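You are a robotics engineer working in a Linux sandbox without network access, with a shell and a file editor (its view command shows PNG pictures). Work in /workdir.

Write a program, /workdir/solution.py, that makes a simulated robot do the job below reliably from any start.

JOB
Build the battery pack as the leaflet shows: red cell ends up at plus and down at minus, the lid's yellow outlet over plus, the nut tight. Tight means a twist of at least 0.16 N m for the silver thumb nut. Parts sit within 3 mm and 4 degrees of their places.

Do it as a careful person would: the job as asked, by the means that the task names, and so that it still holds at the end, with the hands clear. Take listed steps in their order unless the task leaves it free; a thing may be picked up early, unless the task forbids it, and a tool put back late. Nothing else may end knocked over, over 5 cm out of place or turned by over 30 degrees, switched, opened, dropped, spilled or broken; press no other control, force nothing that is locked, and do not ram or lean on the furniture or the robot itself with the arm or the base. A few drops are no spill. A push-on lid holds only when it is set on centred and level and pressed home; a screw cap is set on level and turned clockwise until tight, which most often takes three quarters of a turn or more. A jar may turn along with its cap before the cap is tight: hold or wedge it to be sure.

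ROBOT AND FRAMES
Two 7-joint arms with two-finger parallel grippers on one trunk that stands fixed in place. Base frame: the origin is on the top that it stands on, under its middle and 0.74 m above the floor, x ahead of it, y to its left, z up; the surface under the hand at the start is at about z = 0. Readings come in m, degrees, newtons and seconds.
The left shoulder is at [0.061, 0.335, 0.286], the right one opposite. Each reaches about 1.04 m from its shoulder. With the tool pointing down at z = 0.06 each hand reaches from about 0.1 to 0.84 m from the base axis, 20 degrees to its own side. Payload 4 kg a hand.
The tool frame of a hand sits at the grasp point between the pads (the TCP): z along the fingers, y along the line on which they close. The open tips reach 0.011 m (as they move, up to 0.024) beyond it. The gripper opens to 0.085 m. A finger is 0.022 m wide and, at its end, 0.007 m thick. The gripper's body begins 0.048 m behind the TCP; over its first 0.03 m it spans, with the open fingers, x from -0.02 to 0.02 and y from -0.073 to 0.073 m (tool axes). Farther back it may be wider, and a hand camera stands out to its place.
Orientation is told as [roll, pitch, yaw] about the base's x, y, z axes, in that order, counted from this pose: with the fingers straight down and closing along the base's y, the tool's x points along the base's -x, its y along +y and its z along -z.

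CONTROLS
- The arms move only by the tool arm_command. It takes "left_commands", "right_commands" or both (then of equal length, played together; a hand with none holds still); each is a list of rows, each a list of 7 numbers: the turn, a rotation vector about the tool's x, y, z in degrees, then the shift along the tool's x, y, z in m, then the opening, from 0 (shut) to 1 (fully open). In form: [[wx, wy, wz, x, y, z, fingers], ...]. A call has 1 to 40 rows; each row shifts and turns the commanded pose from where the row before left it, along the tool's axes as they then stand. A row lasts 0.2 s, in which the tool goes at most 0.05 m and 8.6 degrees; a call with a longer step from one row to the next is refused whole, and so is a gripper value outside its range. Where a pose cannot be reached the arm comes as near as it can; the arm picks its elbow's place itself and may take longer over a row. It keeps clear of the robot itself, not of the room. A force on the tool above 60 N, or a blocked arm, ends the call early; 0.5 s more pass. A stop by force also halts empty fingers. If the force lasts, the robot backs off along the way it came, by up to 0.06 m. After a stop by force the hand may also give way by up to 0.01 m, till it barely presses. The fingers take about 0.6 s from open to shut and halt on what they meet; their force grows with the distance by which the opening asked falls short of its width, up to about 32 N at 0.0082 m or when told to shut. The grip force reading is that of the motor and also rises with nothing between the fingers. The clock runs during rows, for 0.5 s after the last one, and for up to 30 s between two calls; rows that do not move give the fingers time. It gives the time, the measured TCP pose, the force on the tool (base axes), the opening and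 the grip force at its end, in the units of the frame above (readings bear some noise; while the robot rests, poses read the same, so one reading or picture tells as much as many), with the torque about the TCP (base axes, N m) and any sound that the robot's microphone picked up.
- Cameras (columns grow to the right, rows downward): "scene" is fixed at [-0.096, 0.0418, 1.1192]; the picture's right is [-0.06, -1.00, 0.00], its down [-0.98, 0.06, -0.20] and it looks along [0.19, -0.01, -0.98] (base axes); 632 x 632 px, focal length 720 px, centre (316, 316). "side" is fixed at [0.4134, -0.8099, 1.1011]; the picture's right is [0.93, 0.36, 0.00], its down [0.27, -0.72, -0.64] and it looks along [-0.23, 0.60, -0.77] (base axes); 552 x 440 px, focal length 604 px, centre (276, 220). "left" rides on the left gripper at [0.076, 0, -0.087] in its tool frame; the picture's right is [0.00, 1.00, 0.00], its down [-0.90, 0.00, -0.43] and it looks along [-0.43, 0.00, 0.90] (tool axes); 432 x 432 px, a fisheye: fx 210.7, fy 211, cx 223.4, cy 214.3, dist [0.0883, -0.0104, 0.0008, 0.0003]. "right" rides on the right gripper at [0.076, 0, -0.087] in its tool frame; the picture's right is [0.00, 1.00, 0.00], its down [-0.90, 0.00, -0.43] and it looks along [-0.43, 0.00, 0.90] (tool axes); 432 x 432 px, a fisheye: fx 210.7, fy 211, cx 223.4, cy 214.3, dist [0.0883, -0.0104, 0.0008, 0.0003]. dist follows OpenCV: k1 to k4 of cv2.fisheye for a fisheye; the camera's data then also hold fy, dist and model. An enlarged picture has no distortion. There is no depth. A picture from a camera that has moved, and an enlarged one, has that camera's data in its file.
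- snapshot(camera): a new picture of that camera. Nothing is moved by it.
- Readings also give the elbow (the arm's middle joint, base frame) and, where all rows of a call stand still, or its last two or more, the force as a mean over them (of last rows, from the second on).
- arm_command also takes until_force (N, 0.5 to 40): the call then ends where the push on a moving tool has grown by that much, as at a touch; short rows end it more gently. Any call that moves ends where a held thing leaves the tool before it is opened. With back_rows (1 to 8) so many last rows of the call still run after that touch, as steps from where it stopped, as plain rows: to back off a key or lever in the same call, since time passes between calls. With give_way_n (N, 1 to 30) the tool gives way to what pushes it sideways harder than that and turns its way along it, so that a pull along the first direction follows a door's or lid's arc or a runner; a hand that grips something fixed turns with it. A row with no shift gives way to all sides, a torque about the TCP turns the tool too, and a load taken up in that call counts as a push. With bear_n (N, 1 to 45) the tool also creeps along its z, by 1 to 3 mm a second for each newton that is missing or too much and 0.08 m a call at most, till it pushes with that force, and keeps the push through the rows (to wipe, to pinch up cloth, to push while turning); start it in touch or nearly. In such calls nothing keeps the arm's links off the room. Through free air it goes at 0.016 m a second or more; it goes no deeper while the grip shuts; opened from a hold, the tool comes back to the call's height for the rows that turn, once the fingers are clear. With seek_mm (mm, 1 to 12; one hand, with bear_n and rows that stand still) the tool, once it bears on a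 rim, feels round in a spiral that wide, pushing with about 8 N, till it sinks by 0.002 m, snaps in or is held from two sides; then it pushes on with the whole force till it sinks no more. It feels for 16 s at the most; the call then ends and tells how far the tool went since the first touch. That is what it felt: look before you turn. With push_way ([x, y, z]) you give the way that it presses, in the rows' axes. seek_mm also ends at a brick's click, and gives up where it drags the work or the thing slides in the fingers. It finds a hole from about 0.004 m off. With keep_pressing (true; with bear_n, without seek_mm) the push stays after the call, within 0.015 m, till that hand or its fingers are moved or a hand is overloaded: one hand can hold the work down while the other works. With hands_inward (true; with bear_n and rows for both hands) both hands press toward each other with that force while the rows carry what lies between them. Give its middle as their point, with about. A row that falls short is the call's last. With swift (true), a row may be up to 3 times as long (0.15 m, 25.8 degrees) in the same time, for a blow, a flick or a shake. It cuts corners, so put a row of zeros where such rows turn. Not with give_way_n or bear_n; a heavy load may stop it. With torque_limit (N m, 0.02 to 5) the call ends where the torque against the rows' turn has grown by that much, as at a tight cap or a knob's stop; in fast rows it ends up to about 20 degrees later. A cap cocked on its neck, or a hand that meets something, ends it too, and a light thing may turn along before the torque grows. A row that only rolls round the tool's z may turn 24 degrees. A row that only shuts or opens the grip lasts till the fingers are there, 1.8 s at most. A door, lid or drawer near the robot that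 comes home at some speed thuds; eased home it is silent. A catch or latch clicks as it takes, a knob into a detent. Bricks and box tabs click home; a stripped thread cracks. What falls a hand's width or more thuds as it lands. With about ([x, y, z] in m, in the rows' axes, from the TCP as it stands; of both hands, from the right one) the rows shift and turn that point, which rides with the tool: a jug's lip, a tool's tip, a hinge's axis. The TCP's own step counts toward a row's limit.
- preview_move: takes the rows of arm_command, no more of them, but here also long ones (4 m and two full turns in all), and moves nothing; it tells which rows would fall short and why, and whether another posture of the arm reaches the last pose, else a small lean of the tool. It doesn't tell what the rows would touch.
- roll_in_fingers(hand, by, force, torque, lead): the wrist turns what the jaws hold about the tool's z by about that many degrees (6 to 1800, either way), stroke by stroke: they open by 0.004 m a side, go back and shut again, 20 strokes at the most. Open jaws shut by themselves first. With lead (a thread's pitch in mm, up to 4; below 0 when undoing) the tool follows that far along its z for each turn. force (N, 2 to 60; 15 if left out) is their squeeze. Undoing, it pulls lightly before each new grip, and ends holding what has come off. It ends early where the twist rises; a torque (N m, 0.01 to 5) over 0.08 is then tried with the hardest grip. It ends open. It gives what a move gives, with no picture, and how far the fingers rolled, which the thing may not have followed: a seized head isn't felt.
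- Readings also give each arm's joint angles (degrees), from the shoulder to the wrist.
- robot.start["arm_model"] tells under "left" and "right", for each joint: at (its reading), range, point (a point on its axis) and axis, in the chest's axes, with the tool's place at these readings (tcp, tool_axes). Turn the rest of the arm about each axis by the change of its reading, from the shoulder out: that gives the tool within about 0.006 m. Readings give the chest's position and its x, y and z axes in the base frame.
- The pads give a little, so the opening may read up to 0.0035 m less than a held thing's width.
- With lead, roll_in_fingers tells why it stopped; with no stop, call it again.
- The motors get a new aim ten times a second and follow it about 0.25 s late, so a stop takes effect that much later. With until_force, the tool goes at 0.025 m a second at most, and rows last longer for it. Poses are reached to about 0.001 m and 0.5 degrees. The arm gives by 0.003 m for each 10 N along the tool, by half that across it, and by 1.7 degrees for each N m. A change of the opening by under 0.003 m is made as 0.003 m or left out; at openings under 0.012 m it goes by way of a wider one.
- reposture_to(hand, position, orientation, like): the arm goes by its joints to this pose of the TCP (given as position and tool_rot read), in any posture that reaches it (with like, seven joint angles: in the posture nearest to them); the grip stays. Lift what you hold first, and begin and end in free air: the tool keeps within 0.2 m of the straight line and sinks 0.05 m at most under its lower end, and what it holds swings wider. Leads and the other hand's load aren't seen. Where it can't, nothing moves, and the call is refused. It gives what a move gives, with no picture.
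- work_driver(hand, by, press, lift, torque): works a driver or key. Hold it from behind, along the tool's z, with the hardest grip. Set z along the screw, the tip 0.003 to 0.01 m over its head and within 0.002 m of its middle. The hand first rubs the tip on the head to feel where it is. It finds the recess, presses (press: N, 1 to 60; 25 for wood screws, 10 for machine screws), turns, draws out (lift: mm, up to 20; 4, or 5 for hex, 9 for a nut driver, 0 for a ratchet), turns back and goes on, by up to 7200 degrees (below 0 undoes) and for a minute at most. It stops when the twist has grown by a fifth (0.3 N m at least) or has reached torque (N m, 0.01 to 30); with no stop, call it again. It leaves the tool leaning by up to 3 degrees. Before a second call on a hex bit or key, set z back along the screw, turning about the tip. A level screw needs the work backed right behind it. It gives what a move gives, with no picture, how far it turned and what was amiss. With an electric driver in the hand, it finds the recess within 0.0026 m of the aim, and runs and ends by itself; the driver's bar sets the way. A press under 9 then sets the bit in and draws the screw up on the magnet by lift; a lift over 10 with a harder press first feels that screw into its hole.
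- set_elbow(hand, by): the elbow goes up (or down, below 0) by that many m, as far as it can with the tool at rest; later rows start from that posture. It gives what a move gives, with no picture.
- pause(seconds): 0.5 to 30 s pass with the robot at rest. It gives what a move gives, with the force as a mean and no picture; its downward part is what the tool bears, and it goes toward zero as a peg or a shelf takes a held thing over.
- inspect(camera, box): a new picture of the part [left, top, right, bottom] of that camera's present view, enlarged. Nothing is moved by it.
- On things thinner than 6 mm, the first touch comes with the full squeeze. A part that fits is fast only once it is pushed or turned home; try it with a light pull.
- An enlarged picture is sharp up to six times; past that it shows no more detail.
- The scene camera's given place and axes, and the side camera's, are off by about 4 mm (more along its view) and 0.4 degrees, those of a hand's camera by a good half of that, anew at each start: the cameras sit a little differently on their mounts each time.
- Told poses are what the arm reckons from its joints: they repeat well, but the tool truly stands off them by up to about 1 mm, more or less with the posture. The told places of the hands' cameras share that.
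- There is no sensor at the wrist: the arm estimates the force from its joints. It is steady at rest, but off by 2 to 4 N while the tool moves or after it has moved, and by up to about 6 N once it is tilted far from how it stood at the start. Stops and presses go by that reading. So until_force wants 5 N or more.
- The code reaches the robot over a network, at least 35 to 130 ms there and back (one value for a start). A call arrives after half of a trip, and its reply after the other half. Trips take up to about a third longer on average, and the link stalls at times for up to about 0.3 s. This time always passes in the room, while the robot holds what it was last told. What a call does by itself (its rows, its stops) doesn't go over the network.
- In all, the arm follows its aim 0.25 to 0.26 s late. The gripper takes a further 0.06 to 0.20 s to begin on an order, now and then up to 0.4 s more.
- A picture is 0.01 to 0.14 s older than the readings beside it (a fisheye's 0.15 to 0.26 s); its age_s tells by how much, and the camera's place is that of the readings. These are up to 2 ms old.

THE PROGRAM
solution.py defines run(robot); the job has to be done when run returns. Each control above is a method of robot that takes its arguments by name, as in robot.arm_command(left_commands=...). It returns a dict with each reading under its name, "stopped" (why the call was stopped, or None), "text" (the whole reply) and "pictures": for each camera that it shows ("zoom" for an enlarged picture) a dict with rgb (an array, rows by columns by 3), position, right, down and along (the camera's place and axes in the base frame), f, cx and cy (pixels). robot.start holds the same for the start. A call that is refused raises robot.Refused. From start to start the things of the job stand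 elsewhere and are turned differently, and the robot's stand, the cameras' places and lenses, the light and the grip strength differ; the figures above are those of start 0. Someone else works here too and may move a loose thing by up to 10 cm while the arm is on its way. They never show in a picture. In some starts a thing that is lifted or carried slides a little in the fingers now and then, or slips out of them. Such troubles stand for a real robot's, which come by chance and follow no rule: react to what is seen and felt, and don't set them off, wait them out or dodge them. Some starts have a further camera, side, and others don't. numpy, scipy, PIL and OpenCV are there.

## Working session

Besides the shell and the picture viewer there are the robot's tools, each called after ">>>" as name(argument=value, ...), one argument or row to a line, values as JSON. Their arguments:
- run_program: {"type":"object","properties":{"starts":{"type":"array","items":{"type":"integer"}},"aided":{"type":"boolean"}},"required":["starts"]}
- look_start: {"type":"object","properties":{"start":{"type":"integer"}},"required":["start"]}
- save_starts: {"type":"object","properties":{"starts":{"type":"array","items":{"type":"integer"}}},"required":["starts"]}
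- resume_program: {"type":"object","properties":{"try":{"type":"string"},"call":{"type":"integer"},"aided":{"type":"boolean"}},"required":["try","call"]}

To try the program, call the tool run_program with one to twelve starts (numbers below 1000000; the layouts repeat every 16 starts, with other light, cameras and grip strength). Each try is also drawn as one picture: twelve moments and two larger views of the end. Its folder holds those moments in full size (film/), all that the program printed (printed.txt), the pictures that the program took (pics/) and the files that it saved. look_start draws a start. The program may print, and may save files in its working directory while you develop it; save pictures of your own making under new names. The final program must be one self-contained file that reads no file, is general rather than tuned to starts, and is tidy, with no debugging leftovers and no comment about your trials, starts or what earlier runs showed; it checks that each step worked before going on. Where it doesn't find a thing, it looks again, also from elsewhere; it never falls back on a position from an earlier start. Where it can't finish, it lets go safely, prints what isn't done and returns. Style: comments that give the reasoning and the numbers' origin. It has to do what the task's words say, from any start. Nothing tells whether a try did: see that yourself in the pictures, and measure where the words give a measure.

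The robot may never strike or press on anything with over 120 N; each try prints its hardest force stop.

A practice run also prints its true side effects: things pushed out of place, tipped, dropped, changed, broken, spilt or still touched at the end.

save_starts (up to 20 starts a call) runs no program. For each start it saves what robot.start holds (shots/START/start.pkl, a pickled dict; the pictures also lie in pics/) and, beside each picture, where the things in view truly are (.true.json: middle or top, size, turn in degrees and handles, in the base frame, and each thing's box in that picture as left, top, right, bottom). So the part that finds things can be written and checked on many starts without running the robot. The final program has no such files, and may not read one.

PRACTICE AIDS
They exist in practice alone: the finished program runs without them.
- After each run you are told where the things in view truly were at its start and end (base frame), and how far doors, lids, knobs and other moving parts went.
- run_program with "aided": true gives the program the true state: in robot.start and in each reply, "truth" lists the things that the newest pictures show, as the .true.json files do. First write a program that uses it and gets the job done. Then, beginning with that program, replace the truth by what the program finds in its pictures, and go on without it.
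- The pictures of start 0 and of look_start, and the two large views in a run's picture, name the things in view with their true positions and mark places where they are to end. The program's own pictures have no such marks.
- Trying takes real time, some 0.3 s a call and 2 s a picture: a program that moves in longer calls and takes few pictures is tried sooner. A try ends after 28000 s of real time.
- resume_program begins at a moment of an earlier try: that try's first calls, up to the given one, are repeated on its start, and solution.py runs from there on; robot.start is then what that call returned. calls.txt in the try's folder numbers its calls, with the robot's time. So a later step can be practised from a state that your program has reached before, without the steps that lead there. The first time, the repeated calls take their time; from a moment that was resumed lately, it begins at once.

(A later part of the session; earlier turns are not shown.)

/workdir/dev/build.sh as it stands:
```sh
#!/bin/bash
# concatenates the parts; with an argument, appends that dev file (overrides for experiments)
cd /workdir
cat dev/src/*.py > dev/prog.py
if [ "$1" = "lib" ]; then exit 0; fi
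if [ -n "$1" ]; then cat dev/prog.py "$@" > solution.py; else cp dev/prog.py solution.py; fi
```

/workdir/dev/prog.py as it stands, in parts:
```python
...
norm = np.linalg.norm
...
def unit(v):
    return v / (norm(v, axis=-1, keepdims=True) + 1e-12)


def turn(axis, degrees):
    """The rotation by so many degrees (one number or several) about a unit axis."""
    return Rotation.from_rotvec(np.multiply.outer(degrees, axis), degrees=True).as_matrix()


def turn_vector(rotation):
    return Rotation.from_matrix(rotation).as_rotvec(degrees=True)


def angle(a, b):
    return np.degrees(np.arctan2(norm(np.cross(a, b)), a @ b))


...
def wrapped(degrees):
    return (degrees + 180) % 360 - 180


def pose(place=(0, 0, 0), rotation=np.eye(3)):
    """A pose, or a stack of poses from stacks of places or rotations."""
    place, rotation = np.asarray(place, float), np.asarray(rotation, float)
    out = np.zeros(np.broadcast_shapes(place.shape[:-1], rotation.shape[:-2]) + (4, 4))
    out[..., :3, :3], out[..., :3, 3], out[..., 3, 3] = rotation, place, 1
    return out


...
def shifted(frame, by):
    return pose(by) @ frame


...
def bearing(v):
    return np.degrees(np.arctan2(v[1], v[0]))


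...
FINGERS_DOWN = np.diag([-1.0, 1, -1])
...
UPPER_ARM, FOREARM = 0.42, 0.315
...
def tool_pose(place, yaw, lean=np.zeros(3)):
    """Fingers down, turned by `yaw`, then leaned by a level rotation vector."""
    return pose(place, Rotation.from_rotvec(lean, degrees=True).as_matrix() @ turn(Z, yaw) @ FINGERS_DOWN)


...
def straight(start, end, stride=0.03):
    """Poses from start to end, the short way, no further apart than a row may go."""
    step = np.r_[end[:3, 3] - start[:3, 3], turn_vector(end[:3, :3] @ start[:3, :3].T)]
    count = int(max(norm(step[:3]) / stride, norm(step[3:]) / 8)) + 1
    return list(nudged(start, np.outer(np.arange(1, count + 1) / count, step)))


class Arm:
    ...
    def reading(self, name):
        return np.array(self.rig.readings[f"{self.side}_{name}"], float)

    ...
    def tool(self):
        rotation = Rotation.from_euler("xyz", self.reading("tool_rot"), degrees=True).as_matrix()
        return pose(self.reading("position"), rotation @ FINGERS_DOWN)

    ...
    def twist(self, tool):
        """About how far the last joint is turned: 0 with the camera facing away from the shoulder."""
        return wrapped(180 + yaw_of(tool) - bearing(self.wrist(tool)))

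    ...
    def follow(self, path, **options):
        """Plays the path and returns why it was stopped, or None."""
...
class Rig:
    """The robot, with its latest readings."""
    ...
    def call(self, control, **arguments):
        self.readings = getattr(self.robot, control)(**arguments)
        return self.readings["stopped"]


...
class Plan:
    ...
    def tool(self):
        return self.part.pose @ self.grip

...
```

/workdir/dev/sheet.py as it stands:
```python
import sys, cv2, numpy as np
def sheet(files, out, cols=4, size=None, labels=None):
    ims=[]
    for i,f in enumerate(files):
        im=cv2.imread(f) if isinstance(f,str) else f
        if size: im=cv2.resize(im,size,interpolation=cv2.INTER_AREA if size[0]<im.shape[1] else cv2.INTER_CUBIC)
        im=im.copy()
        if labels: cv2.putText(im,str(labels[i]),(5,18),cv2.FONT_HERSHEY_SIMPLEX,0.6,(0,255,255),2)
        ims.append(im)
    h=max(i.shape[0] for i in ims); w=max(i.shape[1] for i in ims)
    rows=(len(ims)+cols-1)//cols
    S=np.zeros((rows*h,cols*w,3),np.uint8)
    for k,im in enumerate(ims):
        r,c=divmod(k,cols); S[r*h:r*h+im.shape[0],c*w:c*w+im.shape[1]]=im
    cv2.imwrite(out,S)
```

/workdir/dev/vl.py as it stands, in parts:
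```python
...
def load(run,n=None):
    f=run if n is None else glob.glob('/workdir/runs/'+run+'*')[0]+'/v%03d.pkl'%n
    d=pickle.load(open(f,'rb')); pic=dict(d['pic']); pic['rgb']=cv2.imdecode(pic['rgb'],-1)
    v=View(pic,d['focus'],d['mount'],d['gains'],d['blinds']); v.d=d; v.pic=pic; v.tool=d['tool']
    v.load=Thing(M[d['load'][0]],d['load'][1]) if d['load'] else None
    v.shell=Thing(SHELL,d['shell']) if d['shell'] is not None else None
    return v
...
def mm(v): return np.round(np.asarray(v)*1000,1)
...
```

```bash
cd /workdir; for r in runs/017_* ; do echo $r; grep -h picked $r/log.txt | sed 's/.*q //' | cut -c1-24 | tr '\n' ' '; echo; done; for r in runs/015_* ; do echo $r; grep -h picked $r/printed.txt | sed 's/.*q //' | cut -c1-22| tr '\n' ' '; echo; done; grep -v -E "text: stops|preview" runs/017_start11/log.txt | grep -E "PLAN|SETBACK|ADAPT|set_in False|held.*None|STEP" | cut -c1-200
```

```text
runs/017_start11
[ -88.9  -47.5 -116.7    [ -58.8  -30.6 -102.5  1 [ -75.4  -38.5 -121.8    [ -73.4  -36.8 -123.9    [ -73.   -36.7 -123.8    [ -72.9  -37.  -123.2    [ -72.7  -37.2 -122.8    [ -72.9  -36.8 -123.6    [ -73.2  -36.9 -124.     [-103.3  -47.6 -123.1    [-107.1  -58.7 -129.4    [90.9 42.5 23.7 92.6 -1. [72.7 52.8  2.4 48.2 -1. [ 57.5   8.9  13.  125.8 [ 58.3   8.8  13.9 126.  [ 57.8   9.1  13.  125.7 [ 59.    9.   14.5 126.  [ 61.2   9.   17.4 126.1 [ 63.1   9.2  19.2 126.  [ 65.4   9.2  21.9 126.  [ 67.9   9.6  24.9 126.1 [ 67.4   9.5  24.2 125.9 [ 68.6   9.5  25.4 126.2 [ 70.6   9.3  27.7 126.2 [ 71.4   9.4  29.  126.3 [ 73.6   9.7  31.5 126.2 [ 37.   26.1  29.4 119.9 [  56.    60.8  -51.6    [  41.2   55.6  -69.9    [  35.8   56.8  -46.1    [  24.1   40.5  -69.   1 [  35.9   53.8  -74.8  1 
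runs/017_start14
[ 13.4   7.3  25.8 128.8 [ -3.9  11.5  35.5 124.8 [ 25.1   5.2  15.1 132.7 [ 15.1   2.7  48.7 134.7 [-49.8  35.5  58.  110.4 [-25.5  37.   46.1 100.2 [-20.5  18.1  34.6 125.1 
runs/017_start3

runs/017_start4
[ 34.7  66.1 -78.   60.3 [ 10.1  55.5 -83.8  99.1 [ 45.6  61.8 -66.1  57.6 [ 27.6  47.7 -64.2  89.3 [ 67.9  35.5 -24.3  95.6 [ -25.1   34.5  -58.5  1 [ 15.7  57.6 -72.3  91.  [ 34.8  49.7 -71.8 106.6 [ 49.1  60.5 -56.7  60.9 [ 44.7  47.1 -59.8  95.1 
runs/017_start8
[-147.4  -32.6 -112.4  1 [-137.3  -62.6  -80.3  1 [-105.2  -35.6  -86.8  1 [-126.7  -42.   -78.9  1 
runs/017_start9
[  0.2  17.3  -4.9 114.9 [  6.4  18.1  -6.6 117.  [ 17.    4.9  -2.2 132.5 [ 36.   16.1 -13.8 118.3 [-17.8  29.   55.6 118.5 [ -1.7  32.6  63.9 118.4 [  83.6   60.2   83.7  1 [-52.9  30.5   5.8  99.7 [-51.3  20.    1.3 118.8 
runs/015_start13
[ 37.8  51.2 -76.6  96 [ 34.2  62.3 -74.9  67 [ 29.5  60.5 -71.3  70 [ 12.7  55.6 -79.3  91 [77.9 36.2 -0.2 89.4   [60.  56.6  7.  47.2 - [ 63.2  15.4   8.1 126 
runs/015_start2
[ 23.7  58.3 -72.4  75 [ 30.5  65.6 -76.5  59 [ 14.3  58.6 -86.   96 [ 36.6  58.6 -67.6  68 [ -79.3  -48.6 -133.2  [-20.1  47.3 -72.7 110 [ 24.4  40.6 -71.6 117 
runs/015_start5
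[ 32.2  61.4 -76.5  73 [ 44.6  58.1 -61.5  62 [ 17.8  53.4 -69.7  83 [ 102.    34.    10.6  [ 59.8  29.  -24.5  98 [ 52.7  47.3  -2.3  67 [ 65.   58.9 -23.   57 [ 68.7  26.7 -11.2  99 [ 63.3  61.8 -16.6  37 [  58.    48.7   -6.9  [ 29.1  27.  -46.5 118 
runs/015_start6
[  9.6  11.3  12.6 122 [ 12.5  11.1  30.  124 [ -3.   13.1  20.1 121 [-13.3  20.8  23.8 110 [-20.7  32.9  43.1 105 [-45.6  50.2  21.5  63 [ -0.8  13.1   9.9 134 [-41.   32.7  32.2 100 
[  0.0 c0 r  0] STEP filled [] loose 
[ 17.3 c11 r 19] STEP filled [] loose s0.87(170,-156,5) l0.81(411,-170,7) c0.90(313,107,35) c0.88(393,211,41) c0.86(402,73,41) c0.74(173,-32,35) n0.93(112,0,10) n0.70(295,-34,46)
[ 46.0 c24 r 28] STEP filled [] loose s0.87(170,-156,5) l0.81(411,-170,7) c0.90(313,107,35) c0.88(393,211,41) c0.86(402,73,41) c0.74(173,-32,35) n0.93(112,0,10) n0.70(295,-34,46)
[ 73.3 c39 r 38] STEP filled [] loose s0.87(170,-156,5) l0.81(411,-170,7) c0.90(313,107,35) c0.88(393,211,41) c0.86(402,73,41) c0.74(173,-32,35) n0.93(112,0,10) n0.70(295,-34,46)
[ 78.9 c43 r 42] PLAN right cell left=0 pick yaw -117 lean 0 tw 3 z 62.3 -> [300.5 -99.   43. ] yaw -90 lean 0 tw 46
[111.8 c64 r 56] STEP filled [2] loose s0.87(170,-156,5) l0.81(411,-170,7) c0.88(393,211,41) c0.86(402,73,41) c0.74(173,-32,35) n0.93(112,0,10) n0.70(295,-34,46)
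[116.1 c68 r 62] PLAN right cell left=1 pick yaw -117 lean 0 tw -6 z 62.3 -> [200.5  98.5  35. ] yaw -120 lean 0 tw -11
[144.2 c84 r 73] STEP filled [2] loose l0.81(411,-170,7) c0.88(393,211,41) c0.86(402,73,41) n0.70(295,-34,46) s0.70(169,-151,5) n0.92(113,4,10) c1.00(201,98,34)
[151.9 c90 r 79] PLAN right cell left=1 pick yaw -113 lean 0 tw -5 z 62.3 -> [180.5  98.5  35. ] yaw -120 lean 0 tw -14
[179.2 c106 r 90] STEP filled [2] loose l0.81(411,-170,7) c0.88(393,211,41) c0.86(402,73,41) n0.70(295,-34,46) s0.70(169,-151,5) n0.81(106,0,12) c1.00(180,98,34)
[187.4 c112 r 96] PLAN right cell left=1 pick yaw -106 lean 0 tw 0 z 62.2 -> [180.5  98.5  35. ] yaw -120 lean 0 tw -14
[214.6 c128 r108] STEP filled [2] loose l0.81(411,-170,7) c0.88(393,211,41) c0.86(402,73,41) n0.70(295,-34,46) s0.70(169,-151,5) n0.81(106,0,12) c1.00(180,98,34)
[223.2 c134 r113] PLAN right cell left=1 pick yaw -107 lean 0 tw -0 z 62.2 -> [180.5  98.5  35. ] yaw -120 lean 0 tw -14
[250.6 c150 r125] STEP filled [2] loose l0.81(411,-170,7) c0.88(393,211,41) c0.86(402,73,41) n0.70(295,-34,46) s0.70(169,-151,5) n0.61(106,0,12) c1.00(180,98,34)
[259.0 c156 r130] PLAN right cell left=1 pick yaw -108 lean 0 tw -2 z 62.3 -> [180.5  98.5  35. ] yaw -120 lean 0 tw -14
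[286.1 c172 r142] STEP filled [2] loose l0.81(411,-170,7) c0.88(393,211,41) c0.86(402,73,41) n0.70(295,-34,46) s0.70(169,-151,5) n0.45(106,0,12) c1.00(181,98,34)
[294.3 c178 r148] PLAN right cell left=1 pick yaw -108 lean 0 tw -2 z 62.3 -> [180.5  98.5  35. ] yaw -120 lean 0 tw -14
[322.1 c194 r160] STEP filled [2] loose l0.81(411,-170,7) c0.88(393,211,41) c0.86(402,73,41) n0.70(295,-34,46) s0.70(169,-151,5) n0.34(106,0,12) c1.00(181,98,34)
[330.7 c200 r166] PLAN right cell left=1 pick yaw -109 lean 0 tw -3 z 62.2 -> [180.5  98.5  35. ] yaw -120 lean 0 tw -14
[358.2 c216 r177] STEP filled [2] loose l0.81(411,-170,7) c0.88(393,211,41) c0.86(402,73,41) n0.70(295,-34,46) s0.70(169,-151,5) n0.26(106,0,12) c1.00(180,98,34)
[366.4 c222 r182] PLAN right cell left=1 pick yaw -105 lean 0 tw 1 z 62.2 -> [180.5  98.5  35. ] yaw -120 lean 0 tw -14
[383.2 c233 r188] SETBACK the cell slipped out of the fingers
[399.9 c245 r201] STEP filled [2] loose s0.87(170,-156,5) l0.81(412,-169,7) c0.89(403,73,41) c0.87(393,210,41) c0.87(204,14,10) n0.94(112,0,10) n0.71(296,-33,46)
[414.4 c250 r207] PLAN right cell left=0 pick yaw -170 lean 0 tw -40 z 68.3 -> [300.5 -64.   43. ] yaw -90 lean 0 tw 42
[449.0 c271 r221] STEP filled [1, 2] loose s0.87(170,-156,5) l0.81(412,-169,7) c0.87(393,210,41) c0.87(204,14,10) n0.94(112,0,10) n0.71(296,-33,46)
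[453.2 c275 r225] PLAN right cell left=0 pick yaw -153 lean 0 tw -31 z 68.3 -> [ 300.4 -123.5   43. ] yaw -90 lean 0 tw 49
[487.8 c296 r240] STEP filled [1, 2, 3] loose s0.87(170,-156,5) l0.81(412,-169,7) c0.87(204,14,10) n0.94(112,0,10) n0.71(296,-33,46)
[501.6 c303 r247] PLAN left cell left=1 pick yaw 82 lean 35 tw -22 z 27.4 -> [ 280.5 -281.5   35. ] yaw 120 lean 55 tw 18
[517.4 c312 r252] SETBACK the cell slipped out of the fingers
[533.0 c323 r265] STEP filled [1, 2, 3] loose n0.40(296,-33,46) s0.87(170,-156,5) l0.79(411,-170,7) c0.87(191,16,10) n0.94(112,0,10)
[546.0 c327 r269] PLAN left cell left=1 pick yaw 85 lean 35 tw -18 z 27.4 -> [ 260.5 -281.5   35. ] yaw 120 lean 55 tw 20
[577.5 c343 r280] STEP filled [1, 2, 3] loose n0.40(296,-33,46) s0.87(170,-156,5) l0.79(411,-170,7) n0.86(113,4,10) c1.00(261,-282,35)
[587.9 c349 r289] PLAN left cell left=1 pick yaw 104 lean 0 tw -4 z 62.4 -> [260.5 118.5  35. ] yaw 120 lean 0 tw -13
[618.5 c365 r300] STEP filled [1, 2, 3] loose n0.40(296,-33,46) s0.87(170,-156,5) l0.79(411,-170,7) n0.86(113,4,10) c1.00(260,118,34)
[628.2 c371 r309] PLAN left cell left=1 pick yaw 130 lean 0 tw -2 z 62.3 -> [260.5 118.5  35. ] yaw 120 lean 0 tw -13
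[656.8 c387 r319] STEP filled [1, 2, 3] loose n0.40(296,-33,46) s0.87(170,-156,5) l0.79(411,-170,7) n0.86(113,4,10) c1.00(260,118,34)
[666.4 c393 r328] PLAN left cell left=1 pick yaw 133 lean 0 tw 0 z 62.3 -> [260.5 118.5  35. ] yaw 120 lean 0 tw -13
[694.5 c409 r337] STEP filled [1, 2, 3] loose n0.40(296,-33,46) s0.87(170,-156,5) l0.79(411,-170,7) n0.86(113,4,10) c1.00(260,118,34)
[703.1 c415 r346] PLAN left cell left=1 pick yaw 128 lean 0 tw -4 z 62.3 -> [260.5 118.5  35. ] yaw 120 lean 0 tw -13
[731.4 c431 r355] STEP filled [1, 2, 3] loose n0.40(296,-33,46) s0.87(170,-156,5) l0.79(411,-170,7) n0.86(113,4,10) c1.00(260,118,34)
[740.1 c437 r364] PLAN left cell left=1 pick yaw 135 lean 0 tw 2 z 62.3 -> [260.5 118.5  35. ] yaw 120 lean 0 tw -13
[768.0 c453 r373] STEP filled [1, 2, 3] loose n0.40(296,-33,46) s0.87(170,-156,5) l0.79(411,-170,7) n0.86(113,4,10) c1.00(259,118,34)
[777.0 c459 r382] PLAN left cell left=1 pick yaw 133 lean 0 tw 0 z 62.3 -> [260.5 118.5  35. ] yaw 120 lean 0 tw -13
[804.6 c475 r392] STEP filled [1, 2, 3] loose n0.40(296,-33,46) s0.87(170,-156,5) l0.79(411,-170,7) n0.86(113,4,10) c1.00(259,119,35)
[812.9 c481 r400] PLAN left cell left=1 pick yaw 136 lean 0 tw 3 z 62.3 -> [260.5 118.5  35. ] yaw 120 lean 0 tw -13
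[841.4 c497 r411] STEP filled [1, 2, 3] loose n0.40(296,-33,46) s0.87(170,-156,5) l0.79(411,-170,7) n0.86(113,4,10) c1.00(260,118,34)
[850.3 c503 r419] PLAN left cell left=1 pick yaw 139 lean 0 tw 6 z 62.3 -> [260.5 118.5  35. ] yaw 120 lean 0 tw -13
[878.0 c519 r428] STEP filled [1, 2, 3] loose n0.40(296,-33,46) s0.87(170,-156,5) l0.79(411,-170,7) n0.86(113,4,10) c1.00(259,118,35)
[887.4 c525 r437] PLAN left cell left=1 pick yaw 139 lean 0 tw 6 z 62.3 -> [260.5 118.5  35. ] yaw 120 lean 0 tw -13
[916.0 c541 r447] STEP filled [1, 2, 3] loose n0.40(296,-33,46) s0.87(170,-156,5) l0.79(411,-170,7) n0.86(113,4,10) c1.00(260,118,34)
[924.9 c547 r455] PLAN left cell left=1 pick yaw 130 lean 0 tw -2 z 62.3 -> [260.5 118.5  35. ] yaw 120 lean 0 tw -13
[953.3 c563 r465] STEP filled [1, 2, 3] loose n0.40(296,-33,46) s0.87(170,-156,5) l0.79(411,-170,7) n0.86(113,4,10) c1.00(259,118,34)
[961.9 c569 r473] PLAN left cell left=1 pick yaw 131 lean 0 tw -1 z 62.3 -> [260.5 118.5  35. ] yaw 120 lean 0 tw -13
[990.2 c585 r483] STEP filled [1, 2, 3] loose n0.40(296,-33,46) s0.87(170,-156,5) l0.79(411,-170,7) n0.86(113,4,10) c1.00(259,118,34)
[999.6 c591 r492] PLAN left cell left=1 pick yaw 131 lean 0 tw -1 z 62.3 -> [260.5 118.5  35. ] yaw 120 lean 0 tw -13
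[1028.5 c607 r502] STEP filled [1, 2, 3] loose n0.40(296,-33,46) s0.87(170,-156,5) l0.79(411,-170,7) n0.86(113,4,10) c1.00(259,118,34)
[1038.3 c613 r510] PLAN left cell left=1 pick yaw 139 lean 0 tw 6 z 62.3 -> [260.5 118.5  35. ] yaw 120 lean 0 tw -13
[1066.7 c629 r521] STEP filled [1, 2, 3] loose n0.40(296,-33,46) s0.87(170,-156,5) l0.79(411,-170,7) n0.86(113,4,10) c1.00(260,118,34)
[1075.3 c635 r529] PLAN left cell left=1 pick yaw 137 lean 0 tw 4 z 62.3 -> [260.5 118.5  35. ] yaw 120 lean 0 tw -13
[1104.0 c651 r539] STEP filled [1, 2, 3] loose n0.40(296,-33,46) s0.87(170,-156,5) l0.79(411,-170,7) n0.86(113,4,10) c1.00(259,118,34)
[1113.0 c657 r548] PLAN left cell left=1 pick yaw 132 lean 0 tw -1 z 62.3 -> [260.5 118.5  35. ] yaw 120 lean 0 tw -13
[1129.0 c666 r552] SETBACK the cell slipped out of the fingers
[1146.0 c678 r564] STEP filled [1, 2, 3] loose s0.87(170,-156,5) l0.80(412,-169,7) c0.82(299,145,10) n0.94(112,0,10) n0.70(116,348,12)
[1157.5 c682 r569] PLAN left cell left=1 pick yaw -142 lean 25 tw 54 z 27.8 -> [ 260.5 -281.5   35. ] yaw 120 lean 65 tw 22
[1191.7 c698 r582] STEP filled [1, 2, 3] loose s0.87(170,-156,5) l0.80(412,-169,7) n0.94(112,0,10) n0.70(116,348,12) c1.00(261,-282,34)
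[1200.7 c704 r585] PLAN left cell left=0 pick yaw 116 lean 0 tw 7 z 62.3 -> [301.2 -38.4  43. ] yaw 90 lean 0 tw -33
[1234.1 c725 r598] STEP filled [0, 1, 2, 3] loose s0.87(170,-156,5) l0.80(412,-169,7) n0.94(112,0,10) n0.70(116,348,12)
[1237.5 c729 r600] PLAN left spacer left=0 pick yaw 79 lean 0 tw -23 z 25.2 -> [301.3 -80.4  61.5] yaw 90 lean 0 tw -30
[1269.1 c750 r613] STEP filled [0, 1, 2, 3, 4] loose l0.80(412,-169,7) n0.94(112,0,10) n0.70(116,348,12)
[1274.0 c784 r620] PLAN left lid left=0 pick yaw -154 lean 0 tw 81 z 25.1 -> [301.3 -80.4  79. ] yaw -90 lean 0 tw 150
[1310.9 c805 r633] STEP filled [0, 1, 2, 3, 4, 5] loose n0.94(112,0,10) n0.70(116,348,12)
[1314.9 c809 r635] PLAN left nut left=1 pick yaw 176 lean 12 tw 66 z 27.0 -> [ 160.5 -101.5   10.5] yaw 90 lean 12 tw -11
[1344.6 c825 r645] STEP filled [0, 1, 2, 3, 4, 5] loose n0.70(116,348,12) n1.00(160,-101,10)
[1351.7 c831 r649] PLAN left nut left=0 pick yaw 110 lean 0 tw 7 z 28.2 -> [301.3 -80.4 102.5] yaw -180 lean 0 tw 60
[1384.3 c851 r667] SETBACK the left arm did not reach its goal
[1400.6 c862 r673] STEP filled [0, 1, 2, 3, 4, 5, 6] loose n0.70(116,348,12)
```

```bash
cd /workdir; grep -h "preview:" runs/017_start{4,9,11,14,8}/log.txt | sed -E 's/.*preview: //; s/[0-9.]+//g; s/(, )+/ /g' | cut -c1-130 | sort | uniq -c | sort -rn | head; grep -n -B6 -A8 "SETBACK the left arm did not" runs/017_start11/log.txt | cut -c1-220; grep -v "text: stops" runs/017_start8/log.txt | sed -n '40,75p' | cut -c1-200
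```

```text
     92 left hand would fall short: row   (row : the arm would meet the other arm; short by  m and  degrees; another posture of the arm
     78 left hand would fall short: row   (row : the arm would meet the robot's body; short by  m and  degrees; another posture of the arm
     76 right hand would fall short: row   (row : joint  at its end ( is at the shoulder); short by  m and  degrees; another posture of th
     48 left hand would fall short: row   (row : the arm would meet the other arm; short by  m and  degrees; no clear posture reaches t
     38 right hand would fall short: row   (row : joint  at its end ( is at the shoulder); short by  m and  degrees; no clear posture reac
     32 right hand would fall short: row  (row : joint  at its end ( is at the shoulder); short by  m and  degrees; another posture of the
     28 left hand would fall short: row   (row : the arm would meet the robot's body; short by  m and  degrees; no clear posture reaches t
     20 left hand would fall short: row   (row : the arm would meet the other arm; short by  m and  degrees; no clear posture reaches the 
     14 right hand would fall short: row   (row : joint  at its end ( is at the shoulder); short by  m and  degrees; 
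     14 left hand would fall short: row   (row : the arm would meet the other arm; short by  m and  degrees; another posture of the arm re
321-[1371.3 c843 r657]  held v128 nut m0.85 d[ 1.5 -0.3  0.1] turn[0.  0.1 0. ] [283.2 -34.1 118.7] | true [0.281, -0.034, 0.116] tilt 1 yaw 72.0
322-[1373.9 c846 r660]   stop: row 3 (left hand): the force 's line, as far along [0.3004, -0.0805, 0.1194] F [-0.2, 1.1, 0.4] T [0.08, -0.03, -0.03] w 0.0245
323-[1375.7 c846 r660]  set_in True off [ 0.3  0.3 -0.4]
324-[1375.7 c847 r666]   text: left hand out of reach, approached as far as the arm can: row 16 (row 16: joint 6, 7 at its end (1 is at the shoulder); short by 0.001 m and 7.0 degrees)
325-[1382.7 c850 r667]   text: left hand out of reach, approached as far as the arm can: row 1 (row 1: joint 6, 7 at its end (1 is at the shoulder); short by 0.001 m and 6.0 degrees)
326-[1383.5 c851 r667]   text: left hand out of reach, approached as far as the arm can: row 1 (row 1: joint 6, 7 at its end (1 is at the shoulder); short by 0.001 m and 6.0 degrees)
327:[1384.3 c851 r667] SETBACK the left arm did not reach its goal
328-[1392.5 c858 r670]  seat v129 nut h=6.0 m0.84 | true [0.299, -0.08, 0.1] tilt 0 yaw -44.0
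329-[1400.6 c862 r673]  note v130  complete
330-[1400.6 c862 r673] STEP filled [0, 1, 2, 3, 4, 5, 6] loose n0.70(116,348,12)
331-[1409.2 c866 r676]  seat v131 nut h=4.8 m0.60 | true [0.299, -0.08, 0.1] tilt 0 yaw -44.0
332-[1415.8 c872 r684]   text: left hand out of reach, approached as far as the arm can: row 9 (row 9: joint 7 at its end (1 is at the shoulder); short by 0.0 m and 20.0 degrees)
333-[1424.1 c874 r686]  stroke 178 twist 0.04
334-[1435.5 c879 r694]   stop: row 6 (left hand): the torque grew by the amount a [0.3009, -0.0802, 0.1174] F [0.2, 0.1, 0.9] T [0.01, -0.01, -0.04] w 0.0245
335-[1442.4 c881 r697]  stroke 124 twist 0.04
[163.7 c100 r 86]  picked w 0.0208 N 42.8 q [-105.2  -35.6  -86.8  125.5  -40.7   63.4   33. ]
[167.7 c103 r 89]  held v19 cell m0.71 d[ 0.3  0.1 -0.1] turn[0.2 0.2 0. ] [ 251.4 -532.   142.4] | true [0.251, -0.533, 0.142] tilt 180 yaw 8.0
[170.3 c106 r 92]   stop: row 11 (right hand): the force 's line, as far alo [0.2986, -0.5114, 0.0702] F [2.1, 0.3, 0.9] T [0.1, 0.17, -0.14] w 0.0208
[175.2 c106 r 92]  set_in True off [0.4 0.4 0.1]
[182.2 c112 r 95]  seat v20 cell h=0.5 m0.55 | true [0.298, -0.513, 0.043] tilt 180 yaw 8.0
[182.2 c112 r 95] STEP filled [0, 1, 2] loose s0.92(231,-708,5) l0.77(415,-726,6) c0.86(334,-396,40) n0.81(248,-336,10)
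[186.3 c115 r 98]  note v21 c0.81(333,-398,41) n0.88(248,-335,10) 
[186.3 c115 r 98]  refined v21 cell m0.81 [ 333.5 -398.4   41. ] up[-0.  0. -1.] b-14.1 | true [0.334, -0.399, 0.041] tilt 180 yaw 90.0
[186.3 c116 r 99]   preview: right hand would fall short: row 30, 31 (row 30: joint 1 at its end (1 is at the shoulder); short by 0.025 m and 0.0 degrees; another posture of the arm reaches the last 
[186.3 c117 r 99]   preview: right hand would fall short: row 27, 28 (row 27: joint 1 at its end (1 is at the shoulder); short by 0.024 m and 0.0 degrees; another posture of the arm reaches the last 
[186.3 c118 r 99]   preview: right hand would fall short: row 26, 27 (row 26: joint 1 at its end (1 is at the shoulder); short by 0.021 m and 0.0 degrees; another posture of the arm reaches the last 
[186.3 c119 r100]   preview: right hand would fall short: row 34, 35 (row 34: joint 1 at its end (1 is at the shoulder); short by 0.024 m and 0.0 degrees; another posture of the arm reaches the last 
[186.3 c120 r100]   preview: right hand would fall short: row 26, 27 (row 26: joint 1 at its end (1 is at the shoulder); short by 0.025 m and 0.0 degrees; another posture of the arm reaches the last 
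[186.3 c121 r100]   preview: right hand would fall short: row 26, 27 (row 26: joint 1 at its end (1 is at the shoulder); short by 0.026 m and 0.0 degrees; another posture of the arm reaches the last 
[186.3 c122 r101]   preview: right hand would fall short: row 38, 39 (row 38: joint 1 at its end (1 is at the shoulder); short by 0.026 m and 0.0 degrees; another posture of the arm reaches the last 
[186.3 c123 r101]   preview: right hand would fall short: row 28, 29 (row 28: joint 1 at its end (1 is at the shoulder); short by 0.024 m and 0.0 degrees; another posture of the arm reaches the last 
[186.3 c124 r101]   preview: right hand would fall short: row 39, 40 (row 39: joint 1 at its end (1 is at the shoulder); short by 0.024 m and 0.0 degrees; another posture of the arm reaches the last 
[186.3 c125 r101]   preview: right hand would fall short: row 30, 31 (row 30: joint 1 at its end (1 is at the shoulder); short by 0.024 m and 0.0 degrees; another posture of the arm reaches the last 
[186.3 c126 r102]   preview: right hand would fall short: row 39, 40 (row 39: joint 1 at its end (1 is at the shoulder); short by 0.017 m and 0.0 degrees; another posture of the arm reaches the last 
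[186.3 c127 r102]   preview: right hand would fall short: row 32, 33 (row 32: joint 1 at its end (1 is at the shoulder); short by 0.017 m and 0.0 degrees; another posture of the arm reaches the last 
[186.3 c128 r103]   preview: right hand would fall short: row 39, 40 (row 39: joint 1 at its end (1 is at the shoulder); short by 0.025 m and 0.0 degrees; another posture of the arm reaches the last 
[186.3 c129 r103]   preview: right hand would fall short: row 29, 31, 32, 33, 34 (row 29: joint 1 at its end (1 is at the shoulder); short by 0.012 m and 7.0 degrees; another posture of the arm reach
[186.3 c130 r103]   preview: right hand would fall short: row 25, 27, 28, 29, 30 (row 25: joint 1 at its end (1 is at the shoulder); short by 0.015 m and 7.0 degrees; another posture of the arm reach
[186.3 c131 r103]   preview: right hand would fall short: row 33, 35, 36, 37, 38 (row 33: joint 1 at its end (1 is at the shoulder); short by 0.013 m and 7.0 degrees; another posture of the arm reach
[186.3 c132 r104]   preview: right hand would fall short: row 22, 24, 25, 26, 27 (row 22: joint 1 at its end (1 is at the shoulder); short by 0.015 m and 6.0 degrees; another posture of the arm reach
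[186.3 c133 r104]   preview: right hand would fall short: row 22, 24, 25, 26, 27 (row 22: joint 1 at its end (1 is at the shoulder); short by 0.016 m and 5.0 degrees; another posture of the arm reach
[186.3 c134 r104]   preview: right hand would fall short: row 34, 35, 36, 37, 38, 39, 40 (row 34: joint 1 at its end (1 is at the shoulder); short by 0.004 m and 2.0 degrees; another posture of the a
[186.3 c135 r104]   preview: right hand would fall short: row 23, 25, 26, 27, 28 (row 23: joint 1 at its end (1 is at the shoulder); short by 0.017 m and 3.0 degrees; another posture of the arm reach
[186.3 c136 r105]   preview: right hand would fall short: row 34, 35 (row 34: joint 1 at its end (1 is at the shoulder); short by 0.023 m and 0.0 degrees; another posture of the arm reaches the last 
[186.3 c137 r105]   preview: right hand would fall short: row 25, 27, 28, 29, 30 (row 25: joint 1 at its end (1 is at the shoulder); short by 0.017 m and 2.0 degrees; another posture of the arm reach
[186.3 c138 r105]   preview: right hand would fall short: row 35, 36, 37, 38, 39, 40 (row 35: joint 1 at its end (1 is at the shoulder); short by 0.004 m and 3.0 degrees; another posture of the arm r
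[186.3 c139 r106]   preview: right hand would fall short: row 27, 29, 30, 31, 32 (row 27: joint 1 at its end (1 is at the shoulder); short by 0.019 m and 1.0 degrees; another posture of the arm reach
[186.3 c140 r106]   preview: right hand would fall short: row 35, 36, 37, 38, 39, 40 (row 35: joint 1 at its end (1 is at the shoulder); short by 0.005 m and 4.0 degrees; another posture of the arm r
[186.3 c141 r106]   preview: right hand would fall short: row 39, 40 (row 39: joint 1 at its end (1 is at the shoulder); short by 0.024 m and 0.0 degrees; another posture of the arm reaches the last 
[186.3 c142 r107]   preview: right hand would fall short: row 29, 31, 32, 33, 34 (row 29: joint 1 at its end (1 is at the shoulder); short by 0.019 m and 1.0 degrees; another posture of the arm reach
[186.3 c143 r107]   preview: right hand would fall short: row 36, 37, 38, 39, 40 (row 36: joint 1 at its end (1 is at the shoulder); short by 0.013 m and 11.0 degrees; another posture of the arm reac
```

```bash
cd /workdir; cat > dev/kin.py <<'E'
def posture(arm, tool):
    m = 1 if arm.side == 'right' else -1
    wrist = arm.wrist(tool); span = norm(wrist)
    bend = 180 - np.degrees(np.arccos(np.clip((UPPER_ARM**2 + FOREARM**2 - span**2) / (2*UPPER_ARM*FOREARM), -1, 1)))
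    lean = angle(Z, wrist) - np.degrees(np.arcsin(FOREARM*np.sin(np.radians(bend))/span))
    az = bearing(wrist)
    a, b, c = Rotation.from_matrix((turn(Z, az) @ turn(Y, lean + bend)).T @ tool[:3, :3]).as_euler('ZYZ', degrees=True)
    return np.array([m*az, lean, 0, bend, -m*a, b, -m*wrapped(c+180)])
def fk(model, q):
    T = np.eye(4)
    for p, ax, a in zip(model['point'], model['axis'], np.subtract(q, model['at'])):
        T = T @ pose(p) @ pose(rotation=turn(unit(np.array(ax)), a)) @ pose(-np.array(p))
    return T @ pose(model['tcp'], np.array(model['tool_axes']).T)
E
cat > dev/q4.py <<'E'
from vl import *
exec(open('/workdir/dev/kin.py').read())
st=pickle.load(open('/workdir/shots/3/start.pkl','rb'))
class R: start=st
rig=Rig(R)
for arm in rig.arms:
    for t in (arm.tool, tool_pose([.3,0,.1],30,np.array([20.,10,0])), tool_pose([.35,0.1,.15],-100,np.array([-30.,-20,0]))):
        q=posture(arm,t); f=shifted(fk(st['arm_model'][arm.side],q), st['chest position'])
        print(arm.side, np.round(q,1), mm(f[:3,3]-t[:3,3]), np.round(turn_vector(f[:3,:3]@t[:3,:3].T),1), round(arm.twist(t)))
E
cd dev; python3 q4.py
```

```text
right [ -33.    15.9    0.    80.1   -0.    84.1 -147.1] [1.6 6.6 1.3] [0. 0. 0.] -147
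right [  38.    29.1    0.   118.5  -40.8   34.8 -153.5] [0.7 6.2 1.8] [-0.  0.  0.] 172
right [72.1 52.7  0.  63.5 27.5 88.3  1. ] [-0.3  5.9  1. ] [-0.  0. -0.] 8
left [ 50.9  24.6   0.   66.3   0.1  89.1 129.1] [-5.6 -3.8  1.2] [ 0. -0. -0.] -129
left [56.7 43.1  0.  87.8  2.7 71.4 91.9] [-5.3 -4.2  1.5] [ 0.  0. -0.] -93
left [  23.9   12.6    0.   146.9 -120.    21.4   12.7] [-4.6 -3.9  1.9] [ 0.  0. -0.] 104
```

```bash
cd /workdir; cat > dev/x_rp.py <<'E'
def run(robot):
    import time
    np.set_printoptions(suppress=True, linewidth=200)
    rig = Rig(robot); R, L = rig.arms
    def show(tag, arm, goal=None):
        e = '' if goal is None else 'err %s %s' % (np.round((arm.tool[:3,3]-goal[:3,3])*1000,1), np.round(turn_vector(arm.tool[:3,:3]@goal[:3,:3].T),1))
        print('%.1f' % rig.readings['time'], tag, arm.side[0], np.round(arm.reading('joint angles')).astype(int), 'F', arm.reading('wrist_force'), e, rig.readings.get('stopped') or '')
    def rp(arm, goal, tag='rp', like=None):
        q = posture(arm, goal) if like is None else like
        try:
            rig.call('reposture_to', hand=arm.side, position=[float(v) for v in goal[:3,3]], orientation=[float(v) for v in Rotation.from_matrix(goal[:3,:3] @ FINGERS_DOWN).as_euler('xyz', degrees=True)], like=[float(v) for v in q])
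            arm.aim = goal
            show(tag + ' want %s' % np.round(q).astype(int), arm, goal)
        except robot.Refused as e: print('refused', e)
    def rows(arm, path, tag):
        arm.follow(path); show(tag, arm, path[-1])
    show('start', R); show('start', L)
    rp(L, tool_pose([.33,.55,.3],-135)); print(rig.readings['text'])
    rp(R, R.aim, 'same')
    rows(R, [R.aim]*10, 'still')
    rp(R, tool_pose([.35,-.2,.22],-150))
    rp(R, tool_pose([.3,-.08,.2],-90))
    rows(R, [R.aim]*10, 'still')
    rows(R, straight(R.aim, shifted(R.aim,-.06*Z), .01), 'down')
    rows(R, straight(R.aim, shifted(R.aim,.06*Z), .01), 'up')
    for k in range(2):
        rows(R, [R.aim @ pose(rotation=turn(Z,a)) for a in np.arange(20,161,20.)], 'roll')
        rows(R, [R.aim @ pose(rotation=turn(Z,-a)) for a in np.arange(20,161,20.)], 'back')
    rp(R, R.aim, 'same')
    rp(R, shifted(R.aim, .02*X), 'small')
    rp(R, tool_pose([.3,0.05,.2],-90))
    rows(R, straight(R.aim, shifted(R.aim,-.06*Z), .01), 'down')
    rows(R, straight(R.aim, shifted(R.aim,.06*Z), .01), 'up')
    rp(R, R.aim, 'same')
    rp(R, tool_pose([.3,0.05,.2],100), 'spin')
    rp(R, tool_pose([.3,-.5,.2],180), 'far')
    rp(R, tool_pose([.29,-.33,.3],180), 'singular')
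    rows(R, straight(R.aim, shifted(R.aim,-.15*Z), .01), 'down')
    rows(R, straight(R.aim, shifted(R.aim,.15*Z), .01), 'up')
    rp(R, tool_pose([.3,-.1,.35],-135), 'park')
    rp(L, tool_pose([.3,.2,.35],135))
    rp(L, tool_pose([.3,-.06,.35],135), 'into other')
    rp(L, tool_pose([.3,.04,.35],135), 'near other')
E
dev/build.sh dev/kin.py dev/x_rp.py
```

```text
(no output)
```

>>> run_program(
  starts=[11],
  aided=true,
)

```text
start 11: the program ran to its end; ended at 88 s after 27 calls; force stops 0; side effects: none; picture: runs/018_start11/film.png
truly, at the start (base frame, m): green cell middle [0.313, 0.113, 0.035], turned 171.0 degrees; green cell middle [0.394, 0.216, 0.041], turned 93.0 degrees; green cell middle [0.172, -0.027, 0.035], turned -66.0 degrees; green cell middle [0.402, 0.078, 0.041], turned 93.0 degrees; blue cell spacer middle [0.168, -0.15, 0.006], turned -101.0 degrees; black contact lid middle [0.41, -0.164, 0.011], turned -155.0 degrees; silver thumb nut middle [0.111, 0.006, 0.008], turned 87.0 degrees; wooden cell rack middle [0.398, 0.147, 0.015], turned -87.0 degrees; leaflet middle [0.608, -0.011, 0.133], turned -85.0 degrees; white pack shell middle [0.299, -0.08, 0.049], turned -90.0 degrees
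truly, at the end (base frame, m): green cell middle [0.313, 0.113, 0.035], turned 171.0 degrees; green cell middle [0.394, 0.216, 0.041], turned 93.0 degrees; green cell middle [0.172, -0.027, 0.035], turned -66.0 degrees; green cell middle [0.402, 0.078, 0.041], turned 93.0 degrees; blue cell spacer middle [0.168, -0.15, 0.006], turned -101.0 degrees; black contact lid middle [0.41, -0.164, 0.011], turned -155.0 degrees; silver thumb nut middle [0.111, 0.006, 0.008], turned 87.0 degrees; white pack shell middle [0.299, -0.08, 0.049], turned -90.0 degrees; wooden cell rack middle [0.398, 0.147, 0.015], turned -87.0 degrees; wound stator middle [0.279, 0.43, 0.016], turned -90.0 degrees; leaflet middle [0.608, -0.011, 0.133], turned -85.0 degrees
 0.4 -0.2] [-0.1  0.2  0.2] 
27.2 rp want [ 46  13   0 113   0  54  44] r [ 44  13  -2 114   1  54  43] F [-0.6  0.2  0.3] err [-0.1  0.  -0.3] [-0.2 -0.2  0.1] 
29.8 still r [ 44  13  -2 114   1  54  43] F [-0.7  0.3  0.3] err [ 0.1  0.  -0.2] [-0.1 -0.2  0. ] 
31.8 down r [ 44  19  -3 119   2  42  42] F [-0.3  0.2  1. ] err [-0.1 -0.3  0. ] [-0.2 -0.2  0. ] 
33.8 up r [ 43  13  -3 114   1  54  43] F [ 0.3 -1.6 -0.8] err [0.  0.2 0.2] [0.1 0.  0.1] 
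36.5 roll r [102  54 107 115 -51  88 -53] F [ 0.1  0.6 -1.2] err [0.3 0.6 0. ] [-0.2 -0.1  0.1] 
39.1 back r [ 45  13  -1 114   0  54  44] F [-2.1 -1.8 -2. ] err [0.3 0.3 0.3] [ 0.  -0.2  0.3] 
41.7 roll r [103  54 107 115 -51  88 -53] F [-0.9 -0.1 -0.8] err [-0.3  0.8  0.9] [-0.1 -0.4  0. ] 
44.3 back r [ 45  13  -1 114   0  54  44] F [-0.8 -1.9 -1. ] err [-0.2  0.5  0.7] [ 0.  -0.1  0.1] 
45.1 same want [ 46  13   0 113   0  54  44] r [ 45  13  -1 114   0  54  44] F [-0.2 -2.4 -0.1] err [-0.1  0.4 -0.5] [ 0.  -0.1  0.1] 
46.0 small want [ 44  15   0 110   0  55  46] r [ 43  15   0 111   0  54  46] F [-1.   0.3 -1.6] err [-0.2  0.  -0.3] [-0.1 -0.  -0. ] 
47.5 rp want [58 25  0 94  0 61 32] r [56 25 -2 95  1 60 32] F [-0.4 -1.7  0.5] err [-0.4  0.  -0.1] [-0.2 -0.1  0.1] 
49.5 down r [ 56  30  -2 100   2  50  31] F [ 1.  -0.4  0.4] err [-0.4 -0.3 -0.4] [0.  0.  0.1] 
51.5 up r [56 25 -3 95  1 60 31] F [-0.4 -1.5 -1.7] err [-0.4 -0.1 -0.3] [ 0.  -0.1  0.1] 
52.4 same want [58 25  0 94  0 61 32] r [56 25 -3 95  1 60 31] F [-0.5 -1.5 -1.6] err [-0.3  0.  -0.6] [ 0.  -0.1  0.1] 
61.6 spin want [  58   25    0   94    0   61 -138] r [  58   25    1   95    0   60 -137] F [ 1. -1.  0.] err [-0.4  0.2 -0.5] [ 0.1 -0.2 -0.1] 
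71.1 far want [-34   6   0 121   0  52  34] r [-31   6   5 122  -1  52  36] F [0.1 0.7 1.1] err [ 0.1 -0.1  0.1] [0.  0.  0.1] 
73.7 singular want [  1  -9   0 116   0  73  -1] r [  0 -10   0 117   0  73   0] F [ 0.9 -1.2 -0.9] err [-0.3  0.1  0.1] [ 0.1 -0.1  0.1] 
77.5 down r [  0   5   0 137   0  38   1] F [-0.1 -1.8  1.4] err [-0.6  0.1 -0.6] [0.1 0.  0.1] 
81.2 up r [  0 -10   0 117   0  73   0] F [ 0.  -0.9 -1.4] err [ 0.2  0.1 -0.1] [ 0.1 -0.1  0.1] 
83.9 park want [44  4  0 95  0 82  1] r [42  3 -2 95  0 82  1] F [ 0.9 -2.4 -1.2] err [-0.1  0.9 -0.4] [-0.2 -0.1  0.2] 
87.7 rp want [ 29  -5   0 103   0  82  16] l [ 28  -5   0 104   0  82  16] F [ 0.3  1.1 -0.8] err [-0.6  0.  -0.4] [ 0.1 -0.1  0.3] 
refused it found no way there; nothing moved
refused it found no way there; nothing moved
```

```bash
cd /workdir; head -22 runs/018_start11/printed.txt | cut -c1-250
```

```text
0.0 start r [-49  44 -91 101  45  83 131] F [0. 0. 0.]  
0.0 start l [  6  19 -30  82  10  81 143] F [0. 0. 0.]  
8.2 rp want [-39   6   0 101   0  73  -6] l [-34   6   6 101  -1  73  -4] F [ 0.5 -0.6 -0.1] err [-0.1  0.2  0.2] [-0.1 -0.1 -0.2] 
time: 8.2
left_position: [0.3299, 0.5502, 0.3002]
left_tool_rot: [0.1, 0.0, -135.2]
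left_wrist_force: [0.5, -0.6, -0.1]
left_wrist_torque: [0.21, 0.17, -0.16]
left_grip_width: 0.0852
left_grasp_force: 0.1
left_joint angles: [-34.5, 6.5, 5.7, 101.0, -0.8, 72.6, -4.4]
left_elbow: [0.0971, 0.362, 0.704]
right_position: [0.4416, -0.3176, 0.2503]
right_tool_rot: [-0.1, -0.2, -0.2]
right_wrist_force: [0.1, -0.5, 0.2]
right_wrist_torque: [0.08, 0.01, 0.0]
right_grip_width: 0.0852
right_grasp_force: 0.0
right_joint angles: [-49.3, 44.1, -91.1, 100.6, 44.7, 83.1, 130.9]
right_elbow: [0.239, -0.5559, 0.5931]
chest position: [-0.0001, -0.0, 0.2858]
chest axes: [[1.0, 0.0, 0.0], [0.0, 1.0, 0.0], [0.0, 0.0, 1.0]]
```

```bash
cd /workdir; sed -n 23,28p runs/018_start11/printed.txt | cut -c1-250
```

```text
12.6 same want [  2  14   0 101   0  65 177] r [ -6  14 -10 102   3  65 175] F [ 0.7 -0.6  0. ] err [ 0.1  0.4 -0.2] [-0.1  0.3 -0.1] 
15.2 still r [ -6  14 -10 102   3  65 175] F [ 0.6 -0.6 -0.1] err [ 0.   0.4 -0.4] [-0.1  0.3 -0.1] 
24.5 rp want [ 24   8   0 115   0  57   6] r [ 24   8   1 116   0  57   6] F [-0.1 -1.   0. ] err [ 0.6  0.4 -0.2] [-0.1  0.2  0.2] 
27.2 rp want [ 46  13   0 113   0  54  44] r [ 44  13  -2 114   1  54  43] F [-0.6  0.2  0.3] err [-0.1  0.  -0.3] [-0.2 -0.2  0.1] 
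29.8 still r [ 44  13  -2 114   1  54  43] F [-0.7  0.3  0.3] err [ 0.1  0.  -0.2] [-0.1 -0.2  0. ] 
31.8 down r [ 44  19  -3 119   2  42  42] F [-0.3  0.2  1. ] err [-0.1 -0.3  0. ] [-0.2 -0.2  0. ] 
```

```bash
cd /workdir; python3 - <<'E'
s=open('dev/x_rp.py').read()
s=s[:s.index("    show('start', R)")]+'''    rp(L, tool_pose([.33,.55,.3],-135))
    rp(R, tool_pose([.3,-.08,.2],-10))
    for step in (3,8,23):
      for k in range(4):
        rows(R, [R.aim @ pose(rotation=turn(Z,a)) for a in np.linspace(0,60,int(60/step)+2)[1:]], 'roll%d'%step)
      for k in range(2):
        rows(R, [R.aim @ pose(rotation=turn(Z,-a)) for a in np.linspace(0,120,int(120/step)+2)[1:]], 'back%d'%step)
    rp(R, tool_pose([.3,-.08,.2],-90))
    for by in (60, 200):
        r=rig.call('roll_in_fingers', hand='right', by=by, lead=1, torque=0.15); show('rif', R); print([l for l in rig.readings['text'].split('\\n') if not l.startswith(('left','right_','chest'))])
        R.aim=R.tool
    rp(R, tool_pose([.3,-.08,.2],-90))
    # a long hop: watch it in the film
    rp(R, tool_pose([.45,0.15,.14],-90))
    rp(R, tool_pose([.25,-0.6,.14],120))
'''
open('dev/x_rp2.py','w').write(s)
E
dev/build.sh dev/kin.py dev/x_rp2.py
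```

```text
(no output)
```

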